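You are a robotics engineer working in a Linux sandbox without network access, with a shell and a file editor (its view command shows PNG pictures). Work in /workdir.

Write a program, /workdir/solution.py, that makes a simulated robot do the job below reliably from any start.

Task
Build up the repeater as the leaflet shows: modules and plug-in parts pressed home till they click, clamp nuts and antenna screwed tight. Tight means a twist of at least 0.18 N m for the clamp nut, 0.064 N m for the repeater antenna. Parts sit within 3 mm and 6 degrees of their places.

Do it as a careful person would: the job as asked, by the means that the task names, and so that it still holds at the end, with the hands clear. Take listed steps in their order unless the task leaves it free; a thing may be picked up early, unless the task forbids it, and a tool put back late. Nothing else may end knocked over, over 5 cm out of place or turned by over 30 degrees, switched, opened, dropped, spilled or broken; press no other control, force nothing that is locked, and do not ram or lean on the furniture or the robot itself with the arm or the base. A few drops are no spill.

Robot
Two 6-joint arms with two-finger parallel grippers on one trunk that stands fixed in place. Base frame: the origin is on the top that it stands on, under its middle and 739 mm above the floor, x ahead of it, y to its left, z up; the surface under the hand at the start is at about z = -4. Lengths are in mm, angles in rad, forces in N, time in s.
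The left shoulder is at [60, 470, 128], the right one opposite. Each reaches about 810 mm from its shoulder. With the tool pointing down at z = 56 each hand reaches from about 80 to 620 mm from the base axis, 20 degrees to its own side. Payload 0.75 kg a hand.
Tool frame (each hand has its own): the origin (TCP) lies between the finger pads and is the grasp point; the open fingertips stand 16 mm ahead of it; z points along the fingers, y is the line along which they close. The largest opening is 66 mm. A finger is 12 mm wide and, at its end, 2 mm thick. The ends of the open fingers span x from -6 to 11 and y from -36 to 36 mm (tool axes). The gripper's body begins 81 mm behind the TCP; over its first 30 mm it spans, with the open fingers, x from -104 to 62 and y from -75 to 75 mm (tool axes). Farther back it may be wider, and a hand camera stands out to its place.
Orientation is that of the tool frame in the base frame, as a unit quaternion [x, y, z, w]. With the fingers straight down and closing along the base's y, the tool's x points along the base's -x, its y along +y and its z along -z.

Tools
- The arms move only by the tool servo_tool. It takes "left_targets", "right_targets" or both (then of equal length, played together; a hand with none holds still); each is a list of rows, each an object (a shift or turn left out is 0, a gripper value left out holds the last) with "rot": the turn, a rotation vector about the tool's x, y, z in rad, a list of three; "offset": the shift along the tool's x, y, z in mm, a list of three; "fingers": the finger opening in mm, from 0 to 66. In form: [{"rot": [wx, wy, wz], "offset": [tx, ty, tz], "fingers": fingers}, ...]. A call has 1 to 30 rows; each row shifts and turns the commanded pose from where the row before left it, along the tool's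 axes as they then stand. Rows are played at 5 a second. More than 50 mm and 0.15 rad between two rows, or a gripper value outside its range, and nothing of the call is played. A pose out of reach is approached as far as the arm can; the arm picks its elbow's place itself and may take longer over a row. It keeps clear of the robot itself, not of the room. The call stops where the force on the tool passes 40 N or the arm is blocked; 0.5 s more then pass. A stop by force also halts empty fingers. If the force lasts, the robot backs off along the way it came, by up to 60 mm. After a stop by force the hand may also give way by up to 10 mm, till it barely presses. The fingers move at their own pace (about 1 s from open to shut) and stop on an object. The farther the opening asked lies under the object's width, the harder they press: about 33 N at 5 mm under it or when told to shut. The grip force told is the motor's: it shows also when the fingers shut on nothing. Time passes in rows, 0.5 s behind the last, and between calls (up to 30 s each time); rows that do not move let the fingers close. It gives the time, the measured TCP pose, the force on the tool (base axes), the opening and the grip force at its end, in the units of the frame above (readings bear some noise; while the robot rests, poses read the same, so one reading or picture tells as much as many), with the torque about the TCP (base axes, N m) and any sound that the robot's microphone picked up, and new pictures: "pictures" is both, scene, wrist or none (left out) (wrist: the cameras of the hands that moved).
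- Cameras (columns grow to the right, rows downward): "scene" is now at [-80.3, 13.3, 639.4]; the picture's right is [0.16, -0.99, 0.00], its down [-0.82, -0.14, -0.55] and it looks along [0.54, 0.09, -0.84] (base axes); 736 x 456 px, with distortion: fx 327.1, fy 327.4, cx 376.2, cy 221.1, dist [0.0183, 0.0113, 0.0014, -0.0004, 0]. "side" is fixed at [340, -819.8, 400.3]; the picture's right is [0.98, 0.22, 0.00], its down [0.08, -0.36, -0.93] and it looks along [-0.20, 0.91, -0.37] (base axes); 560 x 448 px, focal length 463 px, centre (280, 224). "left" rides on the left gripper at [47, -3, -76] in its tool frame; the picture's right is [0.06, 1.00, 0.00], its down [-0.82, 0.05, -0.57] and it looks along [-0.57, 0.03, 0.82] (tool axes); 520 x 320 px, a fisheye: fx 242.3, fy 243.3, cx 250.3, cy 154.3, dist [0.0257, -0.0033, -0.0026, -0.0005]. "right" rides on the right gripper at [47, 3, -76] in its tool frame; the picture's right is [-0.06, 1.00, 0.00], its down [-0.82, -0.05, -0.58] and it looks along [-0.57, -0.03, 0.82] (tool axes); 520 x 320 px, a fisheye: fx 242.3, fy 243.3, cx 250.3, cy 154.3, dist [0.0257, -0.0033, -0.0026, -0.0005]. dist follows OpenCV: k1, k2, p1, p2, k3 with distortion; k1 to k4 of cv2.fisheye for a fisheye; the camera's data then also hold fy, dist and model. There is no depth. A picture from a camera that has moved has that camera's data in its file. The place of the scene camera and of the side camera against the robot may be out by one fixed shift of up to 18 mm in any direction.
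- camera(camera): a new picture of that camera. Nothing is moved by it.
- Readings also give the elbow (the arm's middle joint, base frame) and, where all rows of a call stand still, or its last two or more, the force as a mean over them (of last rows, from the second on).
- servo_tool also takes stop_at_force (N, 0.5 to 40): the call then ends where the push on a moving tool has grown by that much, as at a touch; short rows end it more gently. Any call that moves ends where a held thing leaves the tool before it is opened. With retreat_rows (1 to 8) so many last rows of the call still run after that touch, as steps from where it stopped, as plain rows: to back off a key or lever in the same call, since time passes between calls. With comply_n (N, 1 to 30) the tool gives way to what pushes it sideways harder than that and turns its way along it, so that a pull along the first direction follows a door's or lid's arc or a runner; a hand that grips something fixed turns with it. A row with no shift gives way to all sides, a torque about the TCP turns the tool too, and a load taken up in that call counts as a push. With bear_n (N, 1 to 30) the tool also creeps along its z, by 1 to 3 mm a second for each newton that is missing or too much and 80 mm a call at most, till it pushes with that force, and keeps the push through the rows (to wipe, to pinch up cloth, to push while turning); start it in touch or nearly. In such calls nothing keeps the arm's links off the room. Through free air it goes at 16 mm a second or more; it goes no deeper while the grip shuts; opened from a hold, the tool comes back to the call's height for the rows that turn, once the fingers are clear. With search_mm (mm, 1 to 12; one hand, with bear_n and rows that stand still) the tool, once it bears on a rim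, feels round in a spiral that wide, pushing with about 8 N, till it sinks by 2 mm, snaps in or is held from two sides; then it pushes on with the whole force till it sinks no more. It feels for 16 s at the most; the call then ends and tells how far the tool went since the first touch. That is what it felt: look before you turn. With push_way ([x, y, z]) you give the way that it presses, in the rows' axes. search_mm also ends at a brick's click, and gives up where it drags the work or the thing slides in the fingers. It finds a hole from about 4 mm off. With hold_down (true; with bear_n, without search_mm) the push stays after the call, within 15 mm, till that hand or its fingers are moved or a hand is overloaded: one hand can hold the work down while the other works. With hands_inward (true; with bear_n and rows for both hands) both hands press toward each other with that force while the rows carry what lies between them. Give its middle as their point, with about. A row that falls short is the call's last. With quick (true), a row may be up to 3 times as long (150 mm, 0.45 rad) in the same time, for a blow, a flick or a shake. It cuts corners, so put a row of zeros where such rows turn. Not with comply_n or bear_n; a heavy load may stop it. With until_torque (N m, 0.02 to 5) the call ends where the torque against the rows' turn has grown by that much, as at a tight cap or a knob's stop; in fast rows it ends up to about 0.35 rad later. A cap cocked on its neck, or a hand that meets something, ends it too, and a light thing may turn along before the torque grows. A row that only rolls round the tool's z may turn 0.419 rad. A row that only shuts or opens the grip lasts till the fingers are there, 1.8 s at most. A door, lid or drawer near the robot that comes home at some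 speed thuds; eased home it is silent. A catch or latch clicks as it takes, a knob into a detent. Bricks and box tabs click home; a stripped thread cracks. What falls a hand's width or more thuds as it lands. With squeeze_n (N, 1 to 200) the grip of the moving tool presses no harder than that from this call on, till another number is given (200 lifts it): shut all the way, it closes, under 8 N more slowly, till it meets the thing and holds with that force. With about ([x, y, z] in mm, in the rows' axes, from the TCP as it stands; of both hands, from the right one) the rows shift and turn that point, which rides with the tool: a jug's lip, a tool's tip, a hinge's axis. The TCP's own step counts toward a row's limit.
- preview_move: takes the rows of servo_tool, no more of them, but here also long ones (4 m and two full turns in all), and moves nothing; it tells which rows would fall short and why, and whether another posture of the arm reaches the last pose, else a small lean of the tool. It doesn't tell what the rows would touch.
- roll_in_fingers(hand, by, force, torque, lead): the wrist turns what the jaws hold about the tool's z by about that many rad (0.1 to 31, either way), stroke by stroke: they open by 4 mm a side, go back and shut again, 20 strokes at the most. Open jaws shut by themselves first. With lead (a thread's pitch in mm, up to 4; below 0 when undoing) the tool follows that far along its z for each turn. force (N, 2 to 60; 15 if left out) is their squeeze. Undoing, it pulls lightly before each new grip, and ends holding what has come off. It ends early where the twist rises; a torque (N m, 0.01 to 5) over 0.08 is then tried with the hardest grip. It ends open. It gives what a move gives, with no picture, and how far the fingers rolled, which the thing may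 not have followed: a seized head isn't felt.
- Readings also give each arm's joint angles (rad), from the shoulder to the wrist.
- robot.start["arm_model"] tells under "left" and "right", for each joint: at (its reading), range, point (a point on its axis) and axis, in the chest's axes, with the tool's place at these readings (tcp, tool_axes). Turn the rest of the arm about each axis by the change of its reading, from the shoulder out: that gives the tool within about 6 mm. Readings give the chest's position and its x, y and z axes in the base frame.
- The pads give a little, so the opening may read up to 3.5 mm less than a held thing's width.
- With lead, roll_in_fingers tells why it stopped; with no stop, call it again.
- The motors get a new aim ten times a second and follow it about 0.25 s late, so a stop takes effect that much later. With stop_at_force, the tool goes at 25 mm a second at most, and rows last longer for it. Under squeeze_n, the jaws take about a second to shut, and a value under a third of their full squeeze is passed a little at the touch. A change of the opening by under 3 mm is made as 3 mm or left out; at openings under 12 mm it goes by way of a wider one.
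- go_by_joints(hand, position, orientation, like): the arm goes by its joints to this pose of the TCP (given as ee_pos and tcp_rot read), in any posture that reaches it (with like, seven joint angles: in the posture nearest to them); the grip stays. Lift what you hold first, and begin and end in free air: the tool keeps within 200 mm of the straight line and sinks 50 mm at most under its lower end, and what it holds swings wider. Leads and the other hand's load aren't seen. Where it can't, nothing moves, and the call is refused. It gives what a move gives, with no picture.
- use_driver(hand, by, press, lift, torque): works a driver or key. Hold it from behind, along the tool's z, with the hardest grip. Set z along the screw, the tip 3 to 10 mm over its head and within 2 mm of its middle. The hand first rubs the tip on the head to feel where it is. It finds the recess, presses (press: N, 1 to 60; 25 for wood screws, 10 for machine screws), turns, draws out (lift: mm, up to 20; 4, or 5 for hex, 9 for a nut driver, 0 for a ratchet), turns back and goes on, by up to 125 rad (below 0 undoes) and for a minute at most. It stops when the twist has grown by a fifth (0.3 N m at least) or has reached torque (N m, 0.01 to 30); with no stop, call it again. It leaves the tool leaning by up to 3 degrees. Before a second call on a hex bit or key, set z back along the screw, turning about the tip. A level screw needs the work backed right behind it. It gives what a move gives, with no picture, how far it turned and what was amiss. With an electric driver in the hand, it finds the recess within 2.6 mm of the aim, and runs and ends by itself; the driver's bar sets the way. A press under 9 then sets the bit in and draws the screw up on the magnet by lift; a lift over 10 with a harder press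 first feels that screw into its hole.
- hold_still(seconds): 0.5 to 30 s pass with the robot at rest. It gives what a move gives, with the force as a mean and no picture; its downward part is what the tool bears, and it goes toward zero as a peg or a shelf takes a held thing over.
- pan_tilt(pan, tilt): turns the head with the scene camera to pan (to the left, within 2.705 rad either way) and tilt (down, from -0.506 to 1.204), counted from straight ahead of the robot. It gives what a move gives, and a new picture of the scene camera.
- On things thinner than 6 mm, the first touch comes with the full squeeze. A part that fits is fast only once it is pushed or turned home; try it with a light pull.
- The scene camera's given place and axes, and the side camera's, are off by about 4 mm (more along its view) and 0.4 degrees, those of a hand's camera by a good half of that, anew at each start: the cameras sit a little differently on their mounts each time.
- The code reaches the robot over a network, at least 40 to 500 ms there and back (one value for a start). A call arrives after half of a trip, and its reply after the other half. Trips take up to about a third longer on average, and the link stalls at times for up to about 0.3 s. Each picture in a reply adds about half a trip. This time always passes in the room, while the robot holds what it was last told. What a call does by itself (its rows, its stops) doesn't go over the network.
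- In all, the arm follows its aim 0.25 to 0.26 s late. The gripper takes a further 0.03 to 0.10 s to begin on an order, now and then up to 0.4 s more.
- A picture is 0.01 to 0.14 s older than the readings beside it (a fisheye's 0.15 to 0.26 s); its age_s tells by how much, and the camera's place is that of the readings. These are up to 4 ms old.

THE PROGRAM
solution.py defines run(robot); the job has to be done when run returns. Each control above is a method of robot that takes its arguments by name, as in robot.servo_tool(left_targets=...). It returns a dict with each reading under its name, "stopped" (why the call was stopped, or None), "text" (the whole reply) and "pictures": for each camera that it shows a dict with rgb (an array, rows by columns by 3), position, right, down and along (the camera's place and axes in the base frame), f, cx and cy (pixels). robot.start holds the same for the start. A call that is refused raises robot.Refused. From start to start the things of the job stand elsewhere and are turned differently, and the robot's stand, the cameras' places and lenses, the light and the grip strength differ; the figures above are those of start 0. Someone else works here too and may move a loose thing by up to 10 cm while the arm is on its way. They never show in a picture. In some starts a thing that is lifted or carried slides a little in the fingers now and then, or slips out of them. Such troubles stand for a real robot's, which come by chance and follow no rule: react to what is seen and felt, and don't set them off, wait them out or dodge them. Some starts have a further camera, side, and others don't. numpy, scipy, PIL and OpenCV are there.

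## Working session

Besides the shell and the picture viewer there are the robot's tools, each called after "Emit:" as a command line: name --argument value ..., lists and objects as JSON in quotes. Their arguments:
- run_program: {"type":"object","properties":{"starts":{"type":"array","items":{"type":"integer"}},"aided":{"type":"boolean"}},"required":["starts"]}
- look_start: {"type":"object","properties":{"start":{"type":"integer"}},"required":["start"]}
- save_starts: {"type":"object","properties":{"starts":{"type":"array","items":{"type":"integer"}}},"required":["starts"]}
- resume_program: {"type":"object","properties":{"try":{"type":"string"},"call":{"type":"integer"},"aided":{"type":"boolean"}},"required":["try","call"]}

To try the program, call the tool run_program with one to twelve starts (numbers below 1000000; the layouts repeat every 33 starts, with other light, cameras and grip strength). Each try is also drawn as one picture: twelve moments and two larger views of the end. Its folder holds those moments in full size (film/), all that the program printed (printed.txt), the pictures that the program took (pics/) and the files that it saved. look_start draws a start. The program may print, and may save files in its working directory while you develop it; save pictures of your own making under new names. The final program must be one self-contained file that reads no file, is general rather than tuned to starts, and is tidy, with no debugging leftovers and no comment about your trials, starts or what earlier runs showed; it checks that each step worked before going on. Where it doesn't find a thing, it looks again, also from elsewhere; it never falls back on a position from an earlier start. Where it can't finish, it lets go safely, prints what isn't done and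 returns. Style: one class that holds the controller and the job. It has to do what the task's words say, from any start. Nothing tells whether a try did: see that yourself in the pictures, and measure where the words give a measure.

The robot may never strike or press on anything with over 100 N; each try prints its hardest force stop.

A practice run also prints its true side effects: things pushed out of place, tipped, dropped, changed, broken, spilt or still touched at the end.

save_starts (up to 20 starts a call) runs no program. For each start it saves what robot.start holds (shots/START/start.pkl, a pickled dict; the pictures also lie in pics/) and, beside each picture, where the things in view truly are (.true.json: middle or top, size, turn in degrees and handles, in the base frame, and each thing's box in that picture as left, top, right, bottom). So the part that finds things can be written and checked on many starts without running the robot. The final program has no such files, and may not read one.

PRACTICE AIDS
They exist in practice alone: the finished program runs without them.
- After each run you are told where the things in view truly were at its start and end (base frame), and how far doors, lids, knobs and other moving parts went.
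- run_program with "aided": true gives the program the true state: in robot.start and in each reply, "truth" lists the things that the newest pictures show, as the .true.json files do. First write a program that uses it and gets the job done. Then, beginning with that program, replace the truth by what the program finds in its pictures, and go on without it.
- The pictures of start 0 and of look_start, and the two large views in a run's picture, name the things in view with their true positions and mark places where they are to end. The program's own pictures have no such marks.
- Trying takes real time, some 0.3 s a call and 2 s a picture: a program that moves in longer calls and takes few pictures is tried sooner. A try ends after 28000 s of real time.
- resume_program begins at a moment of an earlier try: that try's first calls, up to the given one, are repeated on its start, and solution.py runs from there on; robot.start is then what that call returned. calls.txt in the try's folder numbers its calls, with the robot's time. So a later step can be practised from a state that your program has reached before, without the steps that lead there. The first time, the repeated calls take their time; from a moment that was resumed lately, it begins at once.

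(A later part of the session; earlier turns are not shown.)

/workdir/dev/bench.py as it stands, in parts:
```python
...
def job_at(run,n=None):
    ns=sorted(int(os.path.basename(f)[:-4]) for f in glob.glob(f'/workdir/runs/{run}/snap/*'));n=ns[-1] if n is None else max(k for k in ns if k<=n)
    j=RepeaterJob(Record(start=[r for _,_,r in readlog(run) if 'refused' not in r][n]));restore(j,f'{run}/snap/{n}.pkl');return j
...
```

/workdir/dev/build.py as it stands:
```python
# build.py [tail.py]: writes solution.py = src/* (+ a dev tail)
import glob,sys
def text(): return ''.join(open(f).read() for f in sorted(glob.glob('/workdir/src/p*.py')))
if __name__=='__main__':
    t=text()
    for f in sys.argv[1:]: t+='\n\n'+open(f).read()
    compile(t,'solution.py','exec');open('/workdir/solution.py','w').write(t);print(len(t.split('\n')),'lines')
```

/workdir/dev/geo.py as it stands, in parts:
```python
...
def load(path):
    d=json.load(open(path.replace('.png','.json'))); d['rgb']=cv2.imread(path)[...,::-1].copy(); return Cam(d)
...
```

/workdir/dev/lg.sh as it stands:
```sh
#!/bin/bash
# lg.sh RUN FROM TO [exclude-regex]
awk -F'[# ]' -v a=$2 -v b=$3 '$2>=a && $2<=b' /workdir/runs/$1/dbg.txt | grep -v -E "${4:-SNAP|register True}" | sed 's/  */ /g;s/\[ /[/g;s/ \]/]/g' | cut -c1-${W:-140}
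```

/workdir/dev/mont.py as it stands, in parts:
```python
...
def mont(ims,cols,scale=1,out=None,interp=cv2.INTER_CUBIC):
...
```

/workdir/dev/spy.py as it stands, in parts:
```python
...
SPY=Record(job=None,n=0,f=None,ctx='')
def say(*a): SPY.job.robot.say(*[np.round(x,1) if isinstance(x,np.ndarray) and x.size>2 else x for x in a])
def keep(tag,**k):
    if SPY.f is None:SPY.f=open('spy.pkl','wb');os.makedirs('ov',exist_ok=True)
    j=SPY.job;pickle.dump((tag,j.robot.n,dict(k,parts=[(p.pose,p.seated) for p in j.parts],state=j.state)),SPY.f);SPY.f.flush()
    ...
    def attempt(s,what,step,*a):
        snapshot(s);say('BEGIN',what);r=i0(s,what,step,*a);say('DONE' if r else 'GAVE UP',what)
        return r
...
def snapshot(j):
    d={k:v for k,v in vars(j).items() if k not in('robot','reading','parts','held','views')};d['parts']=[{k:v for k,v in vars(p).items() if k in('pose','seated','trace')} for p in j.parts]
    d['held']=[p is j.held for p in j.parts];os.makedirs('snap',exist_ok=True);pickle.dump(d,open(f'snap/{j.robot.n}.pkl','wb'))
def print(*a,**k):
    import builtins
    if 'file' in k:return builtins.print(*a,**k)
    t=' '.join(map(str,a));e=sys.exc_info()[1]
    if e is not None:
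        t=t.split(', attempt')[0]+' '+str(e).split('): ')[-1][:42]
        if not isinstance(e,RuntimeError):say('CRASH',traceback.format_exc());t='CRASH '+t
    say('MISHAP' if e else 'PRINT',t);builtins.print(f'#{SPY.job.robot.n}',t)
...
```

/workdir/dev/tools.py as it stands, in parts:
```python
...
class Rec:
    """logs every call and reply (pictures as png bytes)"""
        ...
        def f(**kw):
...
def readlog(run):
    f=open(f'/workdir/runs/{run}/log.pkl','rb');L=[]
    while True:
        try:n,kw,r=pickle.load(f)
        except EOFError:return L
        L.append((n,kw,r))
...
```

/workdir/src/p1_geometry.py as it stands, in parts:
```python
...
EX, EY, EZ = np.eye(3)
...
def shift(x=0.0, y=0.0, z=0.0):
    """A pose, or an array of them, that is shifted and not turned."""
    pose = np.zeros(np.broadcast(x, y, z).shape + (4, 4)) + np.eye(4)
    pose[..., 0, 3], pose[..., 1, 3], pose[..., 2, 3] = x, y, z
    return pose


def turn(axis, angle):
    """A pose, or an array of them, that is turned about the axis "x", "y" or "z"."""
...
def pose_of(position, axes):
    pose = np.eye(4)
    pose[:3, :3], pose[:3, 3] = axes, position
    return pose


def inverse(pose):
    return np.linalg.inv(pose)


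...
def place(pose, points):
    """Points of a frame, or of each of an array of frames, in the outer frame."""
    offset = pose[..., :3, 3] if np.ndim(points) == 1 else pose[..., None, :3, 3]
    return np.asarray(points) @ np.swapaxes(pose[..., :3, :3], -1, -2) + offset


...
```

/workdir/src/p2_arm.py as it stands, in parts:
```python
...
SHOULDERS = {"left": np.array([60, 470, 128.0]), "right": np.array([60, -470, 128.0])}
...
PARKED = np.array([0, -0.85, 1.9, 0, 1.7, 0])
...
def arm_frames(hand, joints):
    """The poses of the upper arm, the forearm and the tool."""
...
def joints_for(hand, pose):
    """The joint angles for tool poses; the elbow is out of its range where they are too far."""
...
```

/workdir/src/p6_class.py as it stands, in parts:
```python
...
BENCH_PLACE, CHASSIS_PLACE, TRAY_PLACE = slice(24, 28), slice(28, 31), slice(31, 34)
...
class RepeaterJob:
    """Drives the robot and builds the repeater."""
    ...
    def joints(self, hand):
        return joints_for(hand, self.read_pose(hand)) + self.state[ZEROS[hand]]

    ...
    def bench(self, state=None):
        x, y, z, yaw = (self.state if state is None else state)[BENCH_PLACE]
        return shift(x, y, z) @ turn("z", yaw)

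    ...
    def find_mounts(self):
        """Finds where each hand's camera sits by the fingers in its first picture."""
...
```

View /workdir/runs/043_start489/film.png

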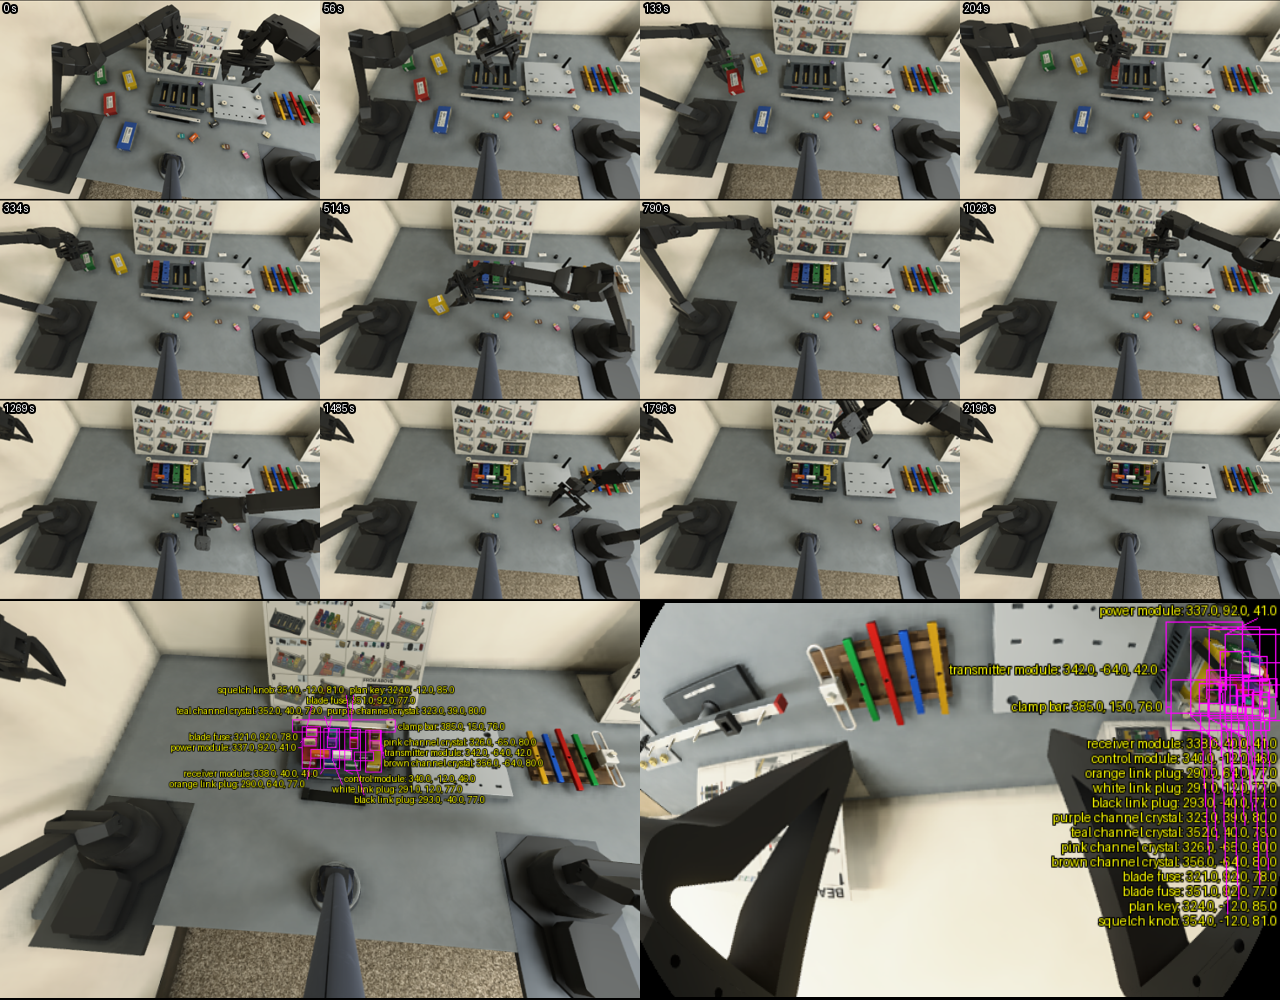

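```bash
cd /workdir/dev; cat > x9.py <<'EOF'
_r0=RepeaterJob.route
def _route(s,hand,goal,widths):
    try:return _r0(s,hand,goal,widths)
    except RuntimeError:
        snapshot(s);keep('route',hand=hand,goal=goal,widths=widths);say('ROUTE',hand,[f.name for f in traceback.extract_stack()[-6:-1]],s.joints(hand).round(2).tolist(),np.round(goal,2).tolist(),widths);raise
RepeaterJob.route=_route
def run(robot):
    robot=Rec(robot);j=SPY.job=RepeaterJob(robot)
    j.find_mounts();j.attempt('look',j.take_stock)
    for p in j.parts[:7]:
        if not j.attempt(p.name,j.install,p):break
    j.attempt('withdrawing',j.withdraw)
EOF
cd ..; python dev/build.py dev/spy.py dev/x9.py; W=170 dev/lg.sh 032_start307 410 424; cat src/p2_arm.py
```

```text
2377 lines
#413 1315 SEARCH right clamp nut [86. -144. 23.] .48 .61* .46 .42 .34 .36 .27 .26 .50 .42 .20 .00 .19 .34 .56 .51 .47 .66 .20 .44 .33 .37 .32 .20 .52 .38 .44 .21 .36 .37 
#416 1338 inspect right clamp nut right 0.39 False [89. -148. 24.] [0. -0.7 0.7] [0.39]
#417 1342 inspect right clamp nut right 0.65 False [79. -155. 27.] [0.5 -0.8 -0.1] [0.0, 0.65]
#419 1355 inspect right clamp nut right 0.25 False [88. -145. 13.] [0. 0.7 -0.7] [0.29, 0.14, 0.55]
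#419 1355 SEARCH right clamp nut [692. -430. 14.] .48 .42 .20 .60 .35 .38 .26 .28 .47 .38 .21 .00 .54 .51 .42 .64 .31 .42 .19 .33 .47 .21 .57 .52 .36 .57 .28 .20 .00 .71*
#419 1355 MISHAP right clamp nut no free way for the arm
#420 1366 MISHAP right clamp nut no free way for the arm
#424 1387 inspect right clamp nut right 0.48 False [676. -432. 14.] [-0. -0.7 0.7] [0.48]

# ---------------------------------------------------------------- the arms

SHOULDERS = {"left": np.array([60, 470, 128.0]), "right": np.array([60, -470, 128.0])}
HANDS = list(SHOULDERS)
ELBOW_OFFSET, UPPER_ARM, FOREARM, HAND_LENGTH = 59.55, 300.0, 300.0, 199.75
JOINTS_LOW = np.array([-2.2, -1.5, 0.42, -2.95, 0.3, -2.97])
JOINTS_HIGH = np.array([2.2, 1.17, 2.85, 2.95, 2.15, 2.97])
# With the elbow straighter than this, the hand may truly be far from where it is read.
STRETCHED = 0.7
PARKED = np.array([0, -0.85, 1.9, 0, 1.7, 0])
STIFFNESS = np.array([100, 245, 335, 91, 205, 20]) * 1e3
# A joint trails its aim by this much, and by a share of its sag.
FRICTION, FRICTION_SHARE = np.array([2.2, 3.3, 3.2, 1.5, 2.7, 2.5]) * 1e-3, 0.53


def arm_frames(hand, joints):
    """The poses of the upper arm, the forearm and the tool."""
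    q = np.moveaxis(joints, -1, 0)
    upper = shift(*SHOULDERS[hand]) @ turn("z", q[0]) @ turn("y", q[1])
    fore = upper @ shift(ELBOW_OFFSET, 0, UPPER_ARM) @ turn("y", q[2] - np.pi / 2)
    wrist = fore @ shift(FOREARM) @ turn("x", q[3]) @ turn("y", q[4]) @ turn("x", q[5])
    return upper, fore, wrist @ shift(HAND_LENGTH) @ turn("y", np.pi / 2)


def tool_at(hand, joints):
    return arm_frames(hand, joints)[2]


def joints_for(hand, pose):
    """The joint angles for tool poses; the elbow is out of its range where they are too far."""
    axes = (pose @ turn("y", -np.pi / 2))[..., :3, :3]
    wrist = pose[..., :3, 3] - HAND_LENGTH * axes[..., 0] - SHOULDERS[hand]
    out, up, span, link = norm(wrist[..., :2]), wrist[..., 2], norm(wrist), np.hypot(ELBOW_OFFSET, UPPER_ARM)
    lean = np.arctan2(out, up) - np.arccos(np.clip((link ** 2 + span ** 2 - FOREARM ** 2) / (2 * link * span), -1, 1))
    bend = np.arctan2(out - link * np.sin(lean), up - link * np.cos(lean)) % (2 * np.pi)
    shoulder = lean - np.arctan2(ELBOW_OFFSET, UPPER_ARM)
    m = (turn("y", np.pi / 2 - bend) @ turn("z", -heading(wrist)))[..., :3, :3] @ axes
    return np.stack([heading(wrist), shoulder, bend - shoulder, np.arctan2(m[..., 1, 0], -m[..., 2, 0]),
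                     np.arccos(np.clip(m[..., 0, 0], -1, 1)), np.arctan2(m[..., 0, 1], m[..., 0, 2])], -1)


def leaned(hand, pose):
    """The tool pose, leaned about the fingertips as little as brings it well within reach."""
    pivot = shift(*place(pose, FINGER_TIP)) @ turn("z", heading(pose[:3, 3] - SHOULDERS[hand]))
    poses = pivot @ turn("y", -np.arange(0, 0.4, 0.004)) @ inverse(pivot) @ pose
    return poses[np.argmax(joints_for(hand, poses)[:, 2] > STRETCHED)]


def sag_of(hand, joints, push):
    """How far the soft joints give under the arm's weight, while the fingertips push down with a force."""
    _, fore, tool = arm_frames(hand, joints + 1e-5 * np.eye(7, 6))
    energy = 12.2 * fore[:, 2, 3] + 2660 * fore[:, 2, 0] + 580 * tool[:, 2, 2] - push * place(tool, FINGER_TIP)[:, 2]
    return (energy[6] - energy[:6]) / 1e-5 / STIFFNESS


def joint_room(joints):
    """How far the joint that is nearest to the end of its range is from it."""
    return np.minimum(joints - JOINTS_LOW, JOINTS_HIGH - joints).min(-1)


def stretch(joints):
    return np.maximum(STRETCHED - joints[..., 2], 0)


def rows_for(change):
    """How many rows a change of the joint angles takes."""
    change = abs(change)
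    return np.maximum.reduce([change.sum(-1) / 0.19, change.max(-1) / 0.11, change[..., :3].sum(-1) / 0.09])


def joint_path(start, end):
    """Joint angles from start to end, without the first, in steps that make one row each."""
    return np.linspace(start, end, int(rows_for(end - start)) + 2)[1:]


# Cross-sections of a finger: z, least x, greatest x, and its inner and outer face beyond the opening.
FINGER = np.array([(-75, -25, 24, 7, 21), (-50, -25, 28, 6.5, 21), (-40, -21.5, 23, 5.5, 20),
                   (-14, -12, 16.5, 3, 13), (16.4, -1.1, 8.6, 0, 2.3)])
HAND_CAMERA = np.array([47, 0, -76])
FINGER_TIP, PAD = np.array([3.75, 0, 16.4]), np.array([3.5, 0, 11])
# Balls (x, y, z, radius) that hold the gripper's body, its cameras and the forearm, with room to spare.
HAND_BALLS = np.array([(x, y, -97, 24) for x in (-12, 12) for y in (-64, -32, 0, 32, 64)]
                      + [(50, 0, -89, 20), (-84, -10, -112, 34), (-84, 10, -112, 34), (-40, -22, -122, 30),
                         (-40, 22, -122, 30), (0, 0, -135, 42), (0, 0, -168, 42), (0, 0, -200, 45)])
FOREARM_BALLS = np.array([(x, 0, 0, 48) for x in range(0, 280, 45)])


def finger_corners(width, levels):
    """The corners of both fingers' cross-sections, by finger, level and corner."""
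    low, high, inner, outer = (np.interp(levels, FINGER[:, 0], FINGER[:, k]) for k in range(1, 5))
    return np.array([[np.c_[x, side * (width / 2 + y), levels] for x in (low, high) for y in (inner, outer)]
                     for side in (-1, 1)]).swapaxes(1, 2)


def finger_balls(width):
    corners = finger_corners(width, np.array([16.4, 12, 7, 1, -6, -14, -22, -31, -40, -50, -62, -75]))
    points = np.concatenate([corners, corners[:, :, 1::2].mean(2, keepdims=True)], 2).reshape(-1, 3)
    return np.c_[points, (16.4 - points[:, 2]) * 0.04]


def balls_at(pose, balls):
    centres = place(pose, balls[:, :3])
    return np.concatenate([centres, 0 * centres[..., :1] + balls[:, 3:]], -1)


def clearance(balls, bodies, cap=30.0):
    """For each set of balls its least distance, up to the cap, from the (model, pose) bodies."""
    flat = balls.reshape(-1, 4)
    gaps = np.full(len(flat), cap)
    if not len(flat):
        return np.zeros(balls.shape[:-2])
    low, high = (flat[:, :3] - flat[:, 3:] - cap).T.copy(), (flat[:, :3] + flat[:, 3:] + cap).T.copy()
    least, most = low.min(1), high.max(1)
    for shape, pose in bodies:
        for box in shape.boxes:
            middle, half = place(pose, (box[0] + box[1]) / 2), (box[1] - box[0]) / 2
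            reach = abs(pose[:3, :3]) @ half
            if (least > middle + reach).any() or (most < middle - reach).any():
                continue
            near = np.flatnonzero(low[2] < middle[2] + reach[2])
            for k in (0, 1):
                near = near[(low[k, near] < middle[k] + reach[k]) & (high[k, near] > middle[k] - reach[k])]
            out = abs((flat[near, :3] - middle) @ pose[:3, :3]) - half
            gaps[near] = np.minimum(gaps[near], norm(np.maximum(out, 0)) + np.minimum(out.max(1), 0) - flat[near, 3])
    return gaps.reshape(balls.shape[:-1]).min(-1)
```

Emit:
run_program --starts '[489,494,517]' --aided true

```text
start 489: the program ran to its end; ended at 1045 s after 430 calls; force stops 0; side effects: none; picture: runs/044_start489/film.png
truly, at the start (base frame, mm): clamp bar middle [218.0, 23.0, 17.0], turned -91.0 degrees; power module middle [229.0, 352.0, 16.0], turned -65.0 degrees; receiver module middle [85.0, 210.0, 16.0], turned -88.0 degrees; control module middle [401.0, 488.0, 16.0], turned -62.0 degrees; transmitter module middle [398.0, 305.0, 16.0], turned -60.0 degrees; orange link plug middle [133.0, -85.0, 6.0], turned 141.0 degrees; white link plug middle [533.0, -272.0, 6.0], turned -82.0 degrees; black link plug middle [221.0, -171.0, 6.0], turned -54.0 degrees; purple channel crystal middle [458.0, -98.0, 5.0], turned -46.0 degrees; teal channel crystal middle [132.0, -25.0, 5.0], turned 13.0 degrees; pink channel crystal middle [106.0, -300.0, 5.0], turned -57.0 degrees; brown channel crystal middle [122.0, -222.0, 5.0], turned 9.0 degrees; blade fuse middle [293.0, -151.0, 4.0], turned 7.0 degrees; blade fuse middle [215.0, -404.0, 4.0], turned -34.0 degrees; plan key middle [283.0,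 -379.0, 31.0], turned -88.0 degrees; squelch knob middle [521.0, -348.0, 9.0], turned -115.0 degrees
truly, at the end (base frame, mm): clamp bar middle [384.0, 16.0, 76.0], turned -88.0 degrees; power module middle [336.0, 92.0, 41.0], turned -88.0 degrees; receiver module middle [338.0, 40.0, 41.0], turned -88.0 degrees; control module middle [340.0, -12.0, 46.0], turned -88.0 degrees; transmitter module middle [342.0, -64.0, 42.0], turned -88.0 degrees; orange link plug middle [133.0, -85.0, 6.0], turned 141.0 degrees; white link plug middle [533.0, -272.0, 6.0], turned -82.0 degrees; black link plug middle [221.0, -171.0, 6.0], turned -54.0 degrees; purple channel crystal middle [458.0, -98.0, 5.0], turned -46.0 degrees; teal channel crystal middle [132.0, -25.0, 5.0], turned 13.0 degrees; pink channel crystal middle [106.0, -300.0, 5.0], turned -57.0 degrees; brown channel crystal middle [122.0, -222.0, 5.0], turned 9.0 degrees; blade fuse middle [293.0, -151.0, 4.0], turned 7.0 degrees; blade fuse middle [215.0, -404.0, 4.0], turned -34.0 degrees; plan key middle [283.0, -379.0, 31.0], turned -88.0 degrees; squelch knob middle [521.0, -348.0, 9.0], turned -115.0 degrees
#28 power module the arm was blocked (upper arm on somethin

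start 494: the program ran to its end; ended at 1154 s after 433 calls; force stops 0; side effects: none; picture: runs/044_start494/film.png
truly, at the start (base frame, mm): clamp bar middle [261.0, 80.0, 11.0], turned -82.0 degrees; power module middle [156.0, 256.0, 10.0], turned 23.0 degrees; receiver module middle [285.0, 265.0, 24.0], turned -91.0 degrees; control module middle [432.0, 366.0, 10.0], turned 60.0 degrees; transmitter module middle [280.0, 530.0, 10.0], turned -59.0 degrees; orange link plug middle [164.0, -288.0, 0.0], turned -96.0 degrees; white link plug middle [273.0, -230.0, 0.0], turned -91.0 degrees; black link plug middle [195.0, -197.0, 0.0], turned -115.0 degrees; purple channel crystal middle [216.0, -49.0, -1.0], turned 78.0 degrees; teal channel crystal middle [667.0, -240.0, -1.0], turned 98.0 degrees; pink channel crystal middle [561.0, -202.0, -1.0], turned 167.0 degrees; brown channel crystal middle [310.0, -135.0, -1.0], turned -82.0 degrees; blade fuse middle [260.0, -101.0, -2.0], turned 78.0 degrees; blade fuse middle [489.0, 48.0, -2.0], turned -90.0 degrees; plan key middle [337.0, -354.0, 25.0], turned -85.0 degrees; squelch knob middle [252.0, -354.0, 3.0], turned 48.0 degrees
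truly, at the end (base frame, mm): clamp bar middle [421.0, 43.0, 71.0], turned 95.0 degrees; power module middle [369.0, 118.0, 36.0], turned -85.0 degrees; receiver module middle [374.0, 66.0, 36.0], turned -85.0 degrees; control module middle [378.0, 14.0, 41.0], turned -85.0 degrees; transmitter module middle [383.0, -37.0, 36.0], turned -85.0 degrees; orange link plug middle [164.0, -288.0, 0.0], turned -96.0 degrees; white link plug middle [273.0, -230.0, 0.0], turned -91.0 degrees; black link plug middle [195.0, -197.0, 0.0], turned -115.0 degrees; purple channel crystal middle [216.0, -49.0, -1.0], turned 78.0 degrees; teal channel crystal middle [667.0, -240.0, -1.0], turned 98.0 degrees; pink channel crystal middle [561.0, -202.0, -1.0], turned 167.0 degrees; brown channel crystal middle [310.0, -135.0, -1.0], turned -82.0 degrees; blade fuse middle [260.0, -101.0, -2.0], turned 78.0 degrees; blade fuse middle [489.0, 48.0, -2.0], turned -90.0 degrees; plan key middle [337.0, -354.0, 25.0], turned -85.0 degrees; squelch knob middle [252.0, -354.0, 3.0], turned 48.0 degrees
#213 left clamp nut no free way for the arm
#214 left clamp nut no free way for the arm

start 517: the program ran to its end; ended at 1015 s after 404 calls; force stops 0; side effects: none; picture: runs/044_start517/film.png
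truly, at the start (base frame, mm): clamp bar middle [258.0, -7.0, 16.0], turned -89.0 degrees; power module middle [414.0, 310.0, 15.0], turned -133.0 degrees; receiver module middle [287.0, 205.0, 15.0], turned 109.0 degrees; control module middle [484.0, 467.0, 15.0], turned 61.0 degrees; transmitter module middle [215.0, 347.0, 15.0], turned 154.0 degrees; orange link plug middle [205.0, -432.0, 5.0], turned -79.0 degrees; white link plug middle [195.0, -108.0, 5.0], turned 22.0 degrees; black link plug middle [212.0, -252.0, 5.0], turned 162.0 degrees; purple channel crystal middle [70.0, -285.0, 4.0], turned 45.0 degrees; teal channel crystal middle [159.0, 105.0, 4.0], turned -161.0 degrees; pink channel crystal middle [563.0, -244.0, 4.0], turned 125.0 degrees; brown channel crystal middle [493.0, -115.0, 4.0], turned -156.0 degrees; blade fuse middle [557.0, -420.0, 3.0], turned -48.0 degrees; blade fuse middle [520.0, -335.0, 3.0], turned -67.0 degrees; plan key middle [299.0, -381.0, 30.0], turned -91.0 degrees; squelch knob middle [389.0, -177.0, 26.0], turned 97.0 degrees
truly, at the end (base frame, mm): clamp bar middle [419.0, 6.0, 76.0], turned -91.0 degrees; power module middle [375.0, 86.0, 41.0], turned -91.0 degrees; receiver module middle [374.0, 34.0, 41.0], turned -91.0 degrees; control module middle [373.0, -18.0, 46.0], turned -91.0 degrees; transmitter module middle [373.0, -70.0, 41.0], turned -91.0 degrees; orange link plug middle [205.0, -432.0, 5.0], turned -79.0 degrees; white link plug middle [195.0, -108.0, 5.0], turned 22.0 degrees; black link plug middle [212.0, -252.0, 5.0], turned 162.0 degrees; purple channel crystal middle [70.0, -285.0, 4.0], turned 45.0 degrees; teal channel crystal middle [159.0, 105.0, 4.0], turned -161.0 degrees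; pink channel crystal middle [563.0, -244.0, 4.0], turned 125.0 degrees; brown channel crystal middle [493.0, -115.0, 4.0], turned -156.0 degrees; blade fuse middle [557.0, -420.0, 3.0], turned -48.0 degrees; blade fuse middle [520.0, -335.0, 3.0], turned -67.0 degrees; plan key middle [299.0, -381.0, 30.0], turned -91.0 degrees; squelch knob middle [389.0, -177.0, 26.0], turned 97.0 degrees
```

```bash
cd /workdir; cp final_043.py solution.py; W=260 dev/lg.sh 044_start494 208 218; echo; W=300 dev/lg.sh 044_start489 20 34 "SNAP|register True|found"; grep -h "arm was blocked" runs/*/printed.txt | wc -l;  grep  "arm was blocked" runs/*/printed.txt | cut -c1-200
```

```text
#208 636 inspect left clamp nut right 0.92 True [461. -127. 9.] [-0. -0. 1.] [0.89, 0.92]
#208 636 PLAN left clamp nut right w25 c2.5 g0.3 45>45 seat
#209 642 approach 0.93/40 [576.5 -172. -80.8 -0.1 -0. 85.5]
#212 648 fingers 0 -> 24.5 off [0.2 -0.2 0.1] moved [-0.1 0.1 -0.1] 33.0
#213 650 grip 0.77/57 [0.1 0.1 -0.3 0.1 0. 0.]
#213 650 ROUTE right ['attempt', 'install', 'insert', 'hover', 'travel'] [-0.46, 0.03, 2.46, 0.75, 1.19, 0.63] [1.12, 0.89, 0.67, -0.24, 0.82, -2.8] (24.5, 24.5)
#213 650 MISHAP left clamp nut no free way for the arm
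#214 652 CALL lay_down
#214 652 ROUTE right ['back_off', 'g', 'lay_down', 'put', 'travel'] [-0.46, 0.03, 2.46, 0.75, 1.19, 0.63] [1.81, 0.2, 2.28, -1.18, 0.82, -0.94] (24.5, 24.5)
#214 652 MISHAP left clamp nut no free way for the arm
#215 655 CALL lay_down
#218 671 grip 0.86/57 [0. 0.1 -0.5 -0. -0.1 0.]

#20 99 inspect power module left 0.98 False [-343. -99. 17.] [-1. -0. -0.] [0.98]
#21 105 inspect power module left 0.92 False [-341. -100. 17.] [1. -0. -0.] [0.98, 0.87]
#23 117 inspect power module left 0.88 True [-343. -99. 16.] [1. 0. -0.] [0.98, 0.86, 0.82]
#23 117 PLAN power module left w60 c5.7 g0.0 20>-70 [-80. -220. 60.]
#24 124 approach 0.97/104 [-235.9 -86.3 5.3 17.8 -89.3 17.4]
#27 130 fingers 0 -> 59.8 off [-0.4 -0.6 -1.] moved [0. 0.2 -0.2] 27.0
#28 133 servo_tool: stopped in row 12 (left hand): the arm was blocked (upper ar | the left upper arm leant on something, up to 46 N / hardest press of base, trunk or arm so far: 45 N / stopped in row 12 (left hand): the arm was blocked (upper arm on something outside); the commanded pose is now the
#28 133 MISHAP power module the arm was blocked (upper arm on somethin
#29 134 servo_tool: None | the left upper arm leant on something, up to 7 N / hardest press of base, trunk or arm so far: 45 N
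#29 134 CALL lay_down
#30 136 go_by_joints: None | hardest press of base, trunk or arm so far: 45 N
#31 138 servo_tool: None | hardest press of base, trunk or arm so far: 45 N
#31 138 grip 0.92/105 [-0.3 0.1 -0.2 -0. -0. -0.3]
#32 139 servo_tool: None | hardest press of base, trunk or arm so far: 45 N
#33 141 servo_tool: None | hardest press of base, trunk or arm so far: 45 N
#34 142 servo_tool: None | hardest press of base, trunk or arm so far: 45 N
4
runs/003_start0/printed.txt:stopped (left hand): the arm was blocked (hand on something outside); the commanded pose is now the measured one 1.2998547554016113
runs/003_start0/printed.txt:stopped (left hand): the arm was blocked (hand on something outside); the commanded pose is now the measured one 1.366034984588623
runs/022_start223/printed.txt:#2881 antenna the arm was blocked (hand on something out
runs/044_start489/printed.txt:#28 power module the arm was blocked (upper arm on somethin
```

```bash
cd /workdir/dev; cat harness.py; cat > t104.py <<'EOF'
from bench import *
L=[x for x in readlog('044_start489') if 'refused' not in x[2]]
for n in range(23,33):
    name,kw,r=L[n];print(n,name,r['left_ee_pos'],r['left_joint angles'],r['left_elbow'],r['left_contact_force'],r['left_grip_width'],list(r['pictures']),len(kw.get('left_targets',[])))
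print(L[28][2]['text'])
print(L[28][2]['right_ee_pos'])
EOF
python t104.py; grep -l "leant on" ../runs/*/dbg.txt; grep -h "leant on" ../runs/*/dbg.txt | cut -c1-200 | head -20; ls ../runs/044_start489/film
```

```text
import os,sys
os.environ.setdefault('OPENBLAS_NUM_THREADS','1');sys.path.insert(0,'/workdir/dev')
import build
_f=f'/tmp/built_{os.getpid()%7}.py';open(_f,'w').write(build.text())
exec(compile(build.text(),_f,'exec'))
exec(compile(open('/workdir/dev/tools.py').read(),'/workdir/dev/tools.py','exec'))
23 servo_tool [258.5, 414.5, 83.5] [-0.133, -0.094, 0.0, 2.327, 0.428, 1.374, -2.382] [91.1, 473.9, 431.9] [-4.7, -1.2, 0.4] 65.9 ['left'] 22
24 servo_tool [208.9, 337.8, 75.1] [1.126, -0.433, 0.0, 2.59, -0.478, 1.009, -1.29] [28.9, 534.9, 425.0] [1.2, 0.0, 2.4] 65.9 ['left'] 27
25 servo_tool [211.4, 339.9, 68.4] [1.108, -0.408, 0.0, 2.601, -0.485, 0.983, -1.293] [31.0, 528.0, 427.3] [0.1, -0.6, 5.3] 65.9 [] 3
26 servo_tool [223.5, 343.4, 28.6] [1.031, -0.271, 0.0, 2.663, -0.571, 0.775, -1.239] [47.8, 488.7, 433.1] [-0.8, -1.3, 5.0] 65.9 [] 9
27 servo_tool [223.5, 343.6, 28.4] [1.03, -0.271, 0.0, 2.663, -0.569, 0.773, -1.244] [47.8, 488.7, 433.1] [0.0, -5.7, 3.1] 59.8 [] 2
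28 servo_tool [224.1, 347.1, 100.4] [1.025, -0.468, 0.0, 2.515, -0.443, 1.105, -1.44] [17.2, 539.8, 422.9] [2.4, -1.3, -2.2] 59.8 ['left'] 12
29 servo_tool [223.9, 347.2, 100.2] [1.023, -0.468, 0.0, 2.515, -0.442, 1.105, -1.443] [17.2, 539.8, 422.9] [-0.6, 0.5, -7.0] 59.8 [] 2
30 go_by_joints [223.6, 346.9, 100.5] [1.026, -0.468, 0.0, 2.515, -0.442, 1.105, -1.438] [17.2, 539.8, 422.9] [-0.4, 1.2, -1.3] 59.8 [] 0
31 servo_tool [222.6, 323.4, 51.7] [1.103, -0.253, 0.0, 2.548, -0.517, 0.934, -1.168] [51.8, 486.0, 433.0] [0.6, -2.1, 0.7] 59.8 ['left'] 7
32 servo_tool [223.4, 321.2, 36.4] [1.098, -0.204, 0.0, 2.567, -0.539, 0.864, -1.129] [59.0, 472.0, 433.9] [-0.7, 0.0, 1.0] 59.8 [] 3
time_s: 132.8
left_ee_pos: [224.1, 347.1, 100.4]
left_tcp_rot: [0.953, 0.23, 0.191, -0.045]
left_contact_force: [2.4, -1.3, -2.2]
left_mean force: [6.48, -8.74, -12.91]
left_wrist_torque: [-0.09, 0.0, -0.08]
left_grip_width: 59.8
left_grasp_force: 26.5
left_joint angles: [1.025, -0.468, 0.0, 2.515, -0.443, 1.105, -1.44]
left_elbow: [17.2, 539.8, 422.9]
right_ee_pos: [201.8, -467.9, 330.7]
right_tcp_rot: [0.0, 0.985, 0.007, 0.175]
right_contact_force: [0.1, 0.5, 2.6]
right_mean force: [2.07, 0.52, 4.36]
right_wrist_torque: [-0.03, 0.17, -0.02]
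right_grip_width: 65.9
right_grasp_force: 0.1
right_joint angles: [-0.005, -0.855, 0.0, 1.909, 0.016, 1.738, -0.002]
right_elbow: [-127.0, -469.0, 370.1]
left joints allow a turn about the tool's z of: [1.571, -4.363]
the left upper arm leant on something, up to 46 N
chest position: [-0.0, -0.1, 127.9]
chest axes: [[1.0, 0.0, 0.0], [0.0, 1.0, 0.0], [0.0, 0.0, 1.0]]
head pan, tilt: [0.101, 1.1]
hardest press of base, trunk or arm so far: 45 N
stops so far: 1
stopped in row 12 (left hand): the arm was blocked (upper arm on something outside); the commanded pose is now the measured one
[201.8, -467.9, 330.7]
../runs/033_start318/dbg.txt
../runs/044_start489/dbg.txt
#205 609    servo_tool: None | the left upper arm leant on something, up to 9 N
#28 133    servo_tool: stopped in row 12 (left hand): the arm was blocked (upper ar | the left upper arm leant on something, up to 46 N / hardest press of base, trunk or arm so far: 45 N / stopped in 
#29 134    servo_tool: None | the left upper arm leant on something, up to 7 N / hardest press of base, trunk or arm so far: 45 N
00_0s.png
01_38s.png
02_74s.png
03_133s.png
04_174s.png
05_251s.png
06_322s.png
07_456s.png
08_569s.png
09_784s.png
10_918s.png
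11_1045s.png
```

```bash
cd /workdir/dev; cat > t104.py <<'EOF'
from bench import *
L=[x for x in readlog('033_start318') if 'refused' not in x[2]]
for n in range(203,208):
    name,kw,r=L[n];print(n,name,r['left_ee_pos'],r['left_joint angles'],r['left_elbow'],r['left_contact_force'],r['left_grip_width'],list(r['pictures']),len(kw.get('left_targets',[])))
L=[x for x in readlog('044_start489') if 'refused' not in x[2]]
a=cv2.imread('/workdir/runs/044_start489/film/03_133s.png')[:, :420]
b=pic(L[28][2],'left')['rgb'][...,::-1]
mont([cv2.resize(a,None,fx=1.4,fy=1.4),cv2.resize(b,None,fx=1.1,fy=1.1)],2,out='/workdir/v/a.png')
EOF
python t104.py; cd ..; W=200 dev/lg.sh 033_start318 198 208; grep -h "hardest press of" runs/*/dbg.txt | sed 's/.*hardest/hardest/' | sort | uniq -c;  grep -l "hardest press of" runs/*/dbg.txt
```

```text
#198 589 press right 11 [0.1 -0.1 9.7] [-2.4 -2.9 7.]
#199 591 press right 13 [0.4 0.7 8.5] [2.7 6.1 15.8]
#200 592 servo_tool: None | heard: snap
#200 592 press right 18 [0.1 0. 0.3] [4.5 5. 16.2]
#201 594 DONE transmitter module
#201 594 BEGIN clamp bar
#202 596 inspect clamp bar right 0.97 True [10. -109. 17.] [-0. 0. 1.] [0.97]
#202 596 PLAN clamp bar left w16 c0.6 g0.3 -10>-10 seat
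#205 609 servo_tool: None | the left upper arm leant on something, up to 9 N
#206 613 approach 0.96/31 [7.8 -155.2 -59.6 -0.1 -0.1 178.8]
    398 hardest press of base, trunk or arm so far: 45 N
      1 hardest press of base, trunk or arm so far: 45 N / stopped in row 11 (right hand): the torque grew by the amount asked; the commanded pose is now the measured one
      1 hardest press of base, trunk or arm so far: 45 N / stopped in row 12 (left hand): the arm was blocked (upper arm on something outside); the commanded pose is now the measured one
      1 hardest press of base, trunk or arm so far: 45 N / stopped in row 12 (left hand): the torque grew by the amount asked; the commanded pose is now the measured one
      1 hardest press of base, trunk or arm so far: 45 N / stopped in row 3 (left hand): the torque grew by the amount asked; the commanded pose is now the measured one
      1 hardest press of base, trunk or arm so far: 45 N / stopped in row 3 (right hand): the torque grew by the amount asked; the commanded pose is now the measured one
runs/044_start489/dbg.txtTraceback (most recent call last):
  File "/workdir/dev/t104.py", line 2, in <module>
    L=[x for x in readlog('033_start318') if 'refused' not in x[2]]
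                  ~~~~~~~^^^^^^^^^^^^^^^^
  File "/workdir/dev/tools.py", line 49, in readlog
    f=open(f'/workdir/runs/{run}/log.pkl','rb');L=[]
FileNotFoundError: [Errno 2] No such file or directory: '/workdir/runs/033_start318/log.pkl'
```

View /workdir/v/a.png

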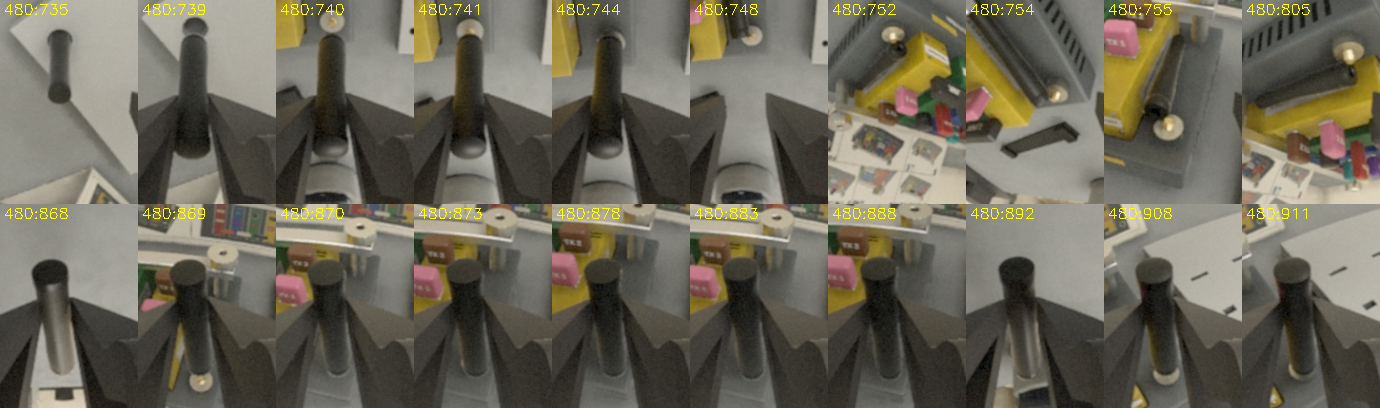

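```bash
cd /workdir/dev; cat > t104.py <<'EOF'
from bench import *
L=[x for x in readlog('044_start489') if 'refused' not in x[2]]
a=cv2.imread('/workdir/runs/044_start489/film/03_133s.png')[:, :420]
b=pic(L[28][2],'left')['rgb'][...,::-1]
mont([cv2.resize(a,None,fx=1.4,fy=1.4),cv2.resize(b,None,fx=1.1,fy=1.1)],2,out='/workdir/v/a.png')
j=job_at('044_start489',23);print(j.state[BENCH_PLACE],place(inverse(j.bench()),np.array([[17.2, 539.8, 422.9],[60,470,128]])))
EOF
python t104.py; ls ../runs/*/log.pkl | wc -l; ls ../runs/*/spy.pkl | wc -l; ls ../runs/033_start318; ls ../runs/033_start318/snap | tr '\n' ' '; ls ../ds | wc -l; ls ../shots | tr '\n' ' '
```

```text
[344.58  13.59  -0.1   -1.53] [[-539.2  -305.52  423.  ]
 [-467.7  -265.62  128.1 ]]
65
69
calls.txt
dbg.txt
film.png
ov
printed.txt
snap
solution.py
0.pkl 101.pkl 112.pkl 123.pkl 136.pkl 160.pkl 165.pkl 177.pkl 19.pkl 201.pkl 202.pkl 22.pkl 224.pkl 229.pkl 244.pkl 264.pkl 275.pkl 283.pkl 293.pkl 306.pkl 35.pkl 392.pkl 397.pkl 475.pkl 476.pkl 498.pkl 517.pkl 520.pkl 531.pkl 547.pkl 551.pkl 568.pkl 57.pkl 571.pkl 59.pkl 598.pkl 601.pkl 613.pkl 631.pkl 635.pkl 646.pkl 665.pkl 669.pkl 695.pkl 696.pkl 70.pkl 708.pkl 724.pkl 725.pkl 737.pkl 752.pkl 753.pkl 768.pkl 772.pkl 790.pkl 794.pkl 855.pkl 57
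0 1 10 11 12 13 14 15 16 17 18 19 2 20 21 22 23 24 25 26 27 28 29 3 30 31 32 33 34 346 35 36 37 38 39 4 474 480 483 484 5 6 7 8 9 
```

View /workdir/v/a.png

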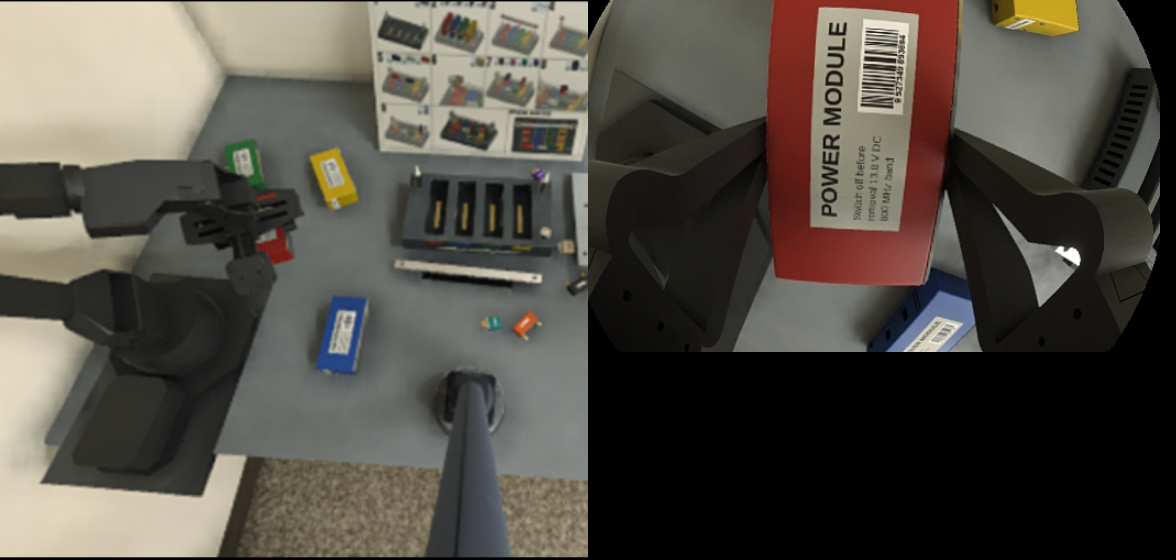

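```bash
cd /workdir/dev; cat > t105.py <<'EOF'
from bench import *
D=[]
for f in sorted(glob.glob('/workdir/runs/0[1-4]*/log.pkl')):
    run=f.split('/')[-2]
    ns=sorted(int(os.path.basename(g)[:-4]) for g in glob.glob(f'/workdir/runs/{run}/snap/*'))
    if not ns:continue
    st=pickle.load(open(f'/workdir/runs/{run}/snap/{ns[-1]}.pkl','rb'))['state']
    x,y,z,yaw=st[BENCH_PLACE];Bi=inverse(shift(x,y,z)@turn('z',yaw))
    for n,(name,kw,r) in enumerate(x for x in readlog(run) if 'refused' not in x[2]):
        if 'left_ee_pos' not in r:continue
        q=joints_for('left',pose_of(r['left_ee_pos'],Rotation.from_quat(r['left_tcp_rot']).as_matrix()))
        up=Bi@arm_frames('left',q)[0];D.append((place(up,300*EZ)[0]+600,-up[0,:3],run,n,'leant' in r['text']))
D.sort(key=lambda d:d[0])
for d in D[:14]:print('%.0f'%d[0],*d[1:])
print(len(D))
W={}
for f in sorted(glob.glob('/workdir/runs/03*/snap')):
    run=f.split('/')[-2];ns=sorted(int(os.path.basename(g)[:-4]) for g in glob.glob(f+'/*'))
    st=pickle.load(open(f'{f}/{ns[-1]}.pkl','rb'))['state'];x,y,z,yaw=st[BENCH_PLACE];Bi=inverse(shift(x,y,z)@turn('z',yaw))
    W[int(run.split('start')[1].split('_')[0])%33]=(round(place(Bi,SHOULDERS['left'])[0]+600),round(place(Bi@arm_frames('left',PARKED)[0],300*EZ)[0]+600))
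print(sorted(W.items()))
EOF
python t105.py
```

```text
14 [-0.78  0.48  0.4 ] 044_start489 28 True
14 [-0.78  0.48  0.4 ] 044_start489 30 False
15 [-0.78  0.48  0.39] 044_start489 29 True
16 [-0.92  0.    0.39] 044_start489 21 False
17 [-0.84  0.39  0.38] 044_start489 24 False
23 [-0.84  0.41  0.36] 044_start489 25 False
26 [-0.84  0.16  0.52] 018_start139 31 False
27 [-0.89 -0.06  0.45] 018_start137 23 False
28 [-0.74  0.55  0.38] 044_start517 157 False
34 [-0.62  0.61  0.5 ] 018_start136 26 False
37 [-0.78  0.53  0.32] 044_start489 203 False
38 [-0.88 -0.22  0.42] 018_start137 24 False
39 [-0.79 -0.49  0.36] 044_start494 21 False
40 [-0.81 -0.33  0.48] 018_start142 22 False
7050
[(0, (269, 265)), (1, (308, 292)), (2, (181, 177)), (3, (164, 150)), (4, (182, 161)), (5, (162, 149)), (6, (192, 203)), (7, (183, 174)), (8, (237, 219)), (9, (184, 196)), (10, (182, 184)), (11, (143, 126)), (12, (129, 103)), (13, (163, 157)), (14, (194, 167)), (15, (177, 182)), (16, (158, 142)), (17, (211, 221)), (18, (218, 214)), (19, (298, 302)), (20, (173, 148)), (21, (117, 103)), (22, (142, 145)), (23, (230, 240)), (24, (348, 366)), (25, (234, 258)), (26, (289, 301)), (27, (133, 123)), (28, (211, 209)), (29, (241, 237)), (30, (235, 249)), (31, (262, 237)), (32, (148, 128))]
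```

```bash
cd /workdir/dev; cat bP.py; cat fake.py | head -60
```

```text
# bP.py RUNPAT [regex]: plan every part in order from the last snapshot
from bench import *
for run in runs(sys.argv[1]):
    j=job_at(run);out=[];t0=time.process_time()
    for p in j.parts:
        if p.pose is not None and re.search((sys.argv+[''])[2],p.name):
            t=time.process_time();m=j.plan(p);t=time.process_time()-t
            if m is None:
                try:t=time.process_time();d=j.plan_drag(p);d=d.way.round();t=time.process_time()-t
                except RuntimeError as e:d=e
                out.append(f'NONE {p.name} {place(inverse(j.bench())@p.pose,p.middle).round()} drag {d} {t:.0f}s')
            elif m.cost>9.5 or t>8:out.append(f'{p.name} {m.cost:.0f} {t:.0f}s')
        p.pose,p.seated=j.chassis()@p.seat,True
    print(run,f'{time.process_time()-t0:.0f}s',' | '.join(out),flush=True)
# dry run of solution.py against a kinematic stand-in, to catch plain errors
import sys,os;sys.path[:0]=['/workdir/dev','/workdir'];os.makedirs('/tmp/fake',exist_ok=True);os.chdir('/tmp/fake')
from harness import *
class Fake:
    class Refused(Exception):pass
    def __init__(s,n):
        s.start=pickle.load(open(f'/workdir/shots/{n}/start.pkl','rb'));s.start['truth']=truth(n);s.r=dict(s.start,text='')
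        s.T={h:pose_of(s.r[h+'_ee_pos'],Rotation.from_quat(s.r[h+'_tcp_rot']).as_matrix()) for h in HANDS}
    def out(s,dt):
        for h in HANDS:
            T=tool_at(h,joints_for(h,s.T[h])+sag_of(h,joints_for(h,s.T[h]),0));s.r[h+'_ee_pos']=T[:3,3].tolist();s.r[h+'_tcp_rot']=Rotation.from_matrix(T[:3,:3]).as_quat().tolist()
        s.r['time_s']+=dt;return dict(s.r)
    def servo_tool(s,**k):
        for h in HANDS:
            for r in k.get(h+'_targets',[]): s.T[h]=s.T[h]@motion(np.r_[r.get('offset',[0]*3),r.get('rot',[0]*3)]);s.r['time_s']+=.2
        return s.out(.7)
    def go_by_joints(s,hand,position,orientation,like):
        s.T[hand]=pose_of(position,Rotation.from_quat(orientation).as_matrix());return s.out(1)
    def __getattr__(s,n):return lambda **k:s.out(1)
import solution
t=time.time();solution.run(Fake(int(sys.argv[1])));print('cpu',time.time()-t)
```

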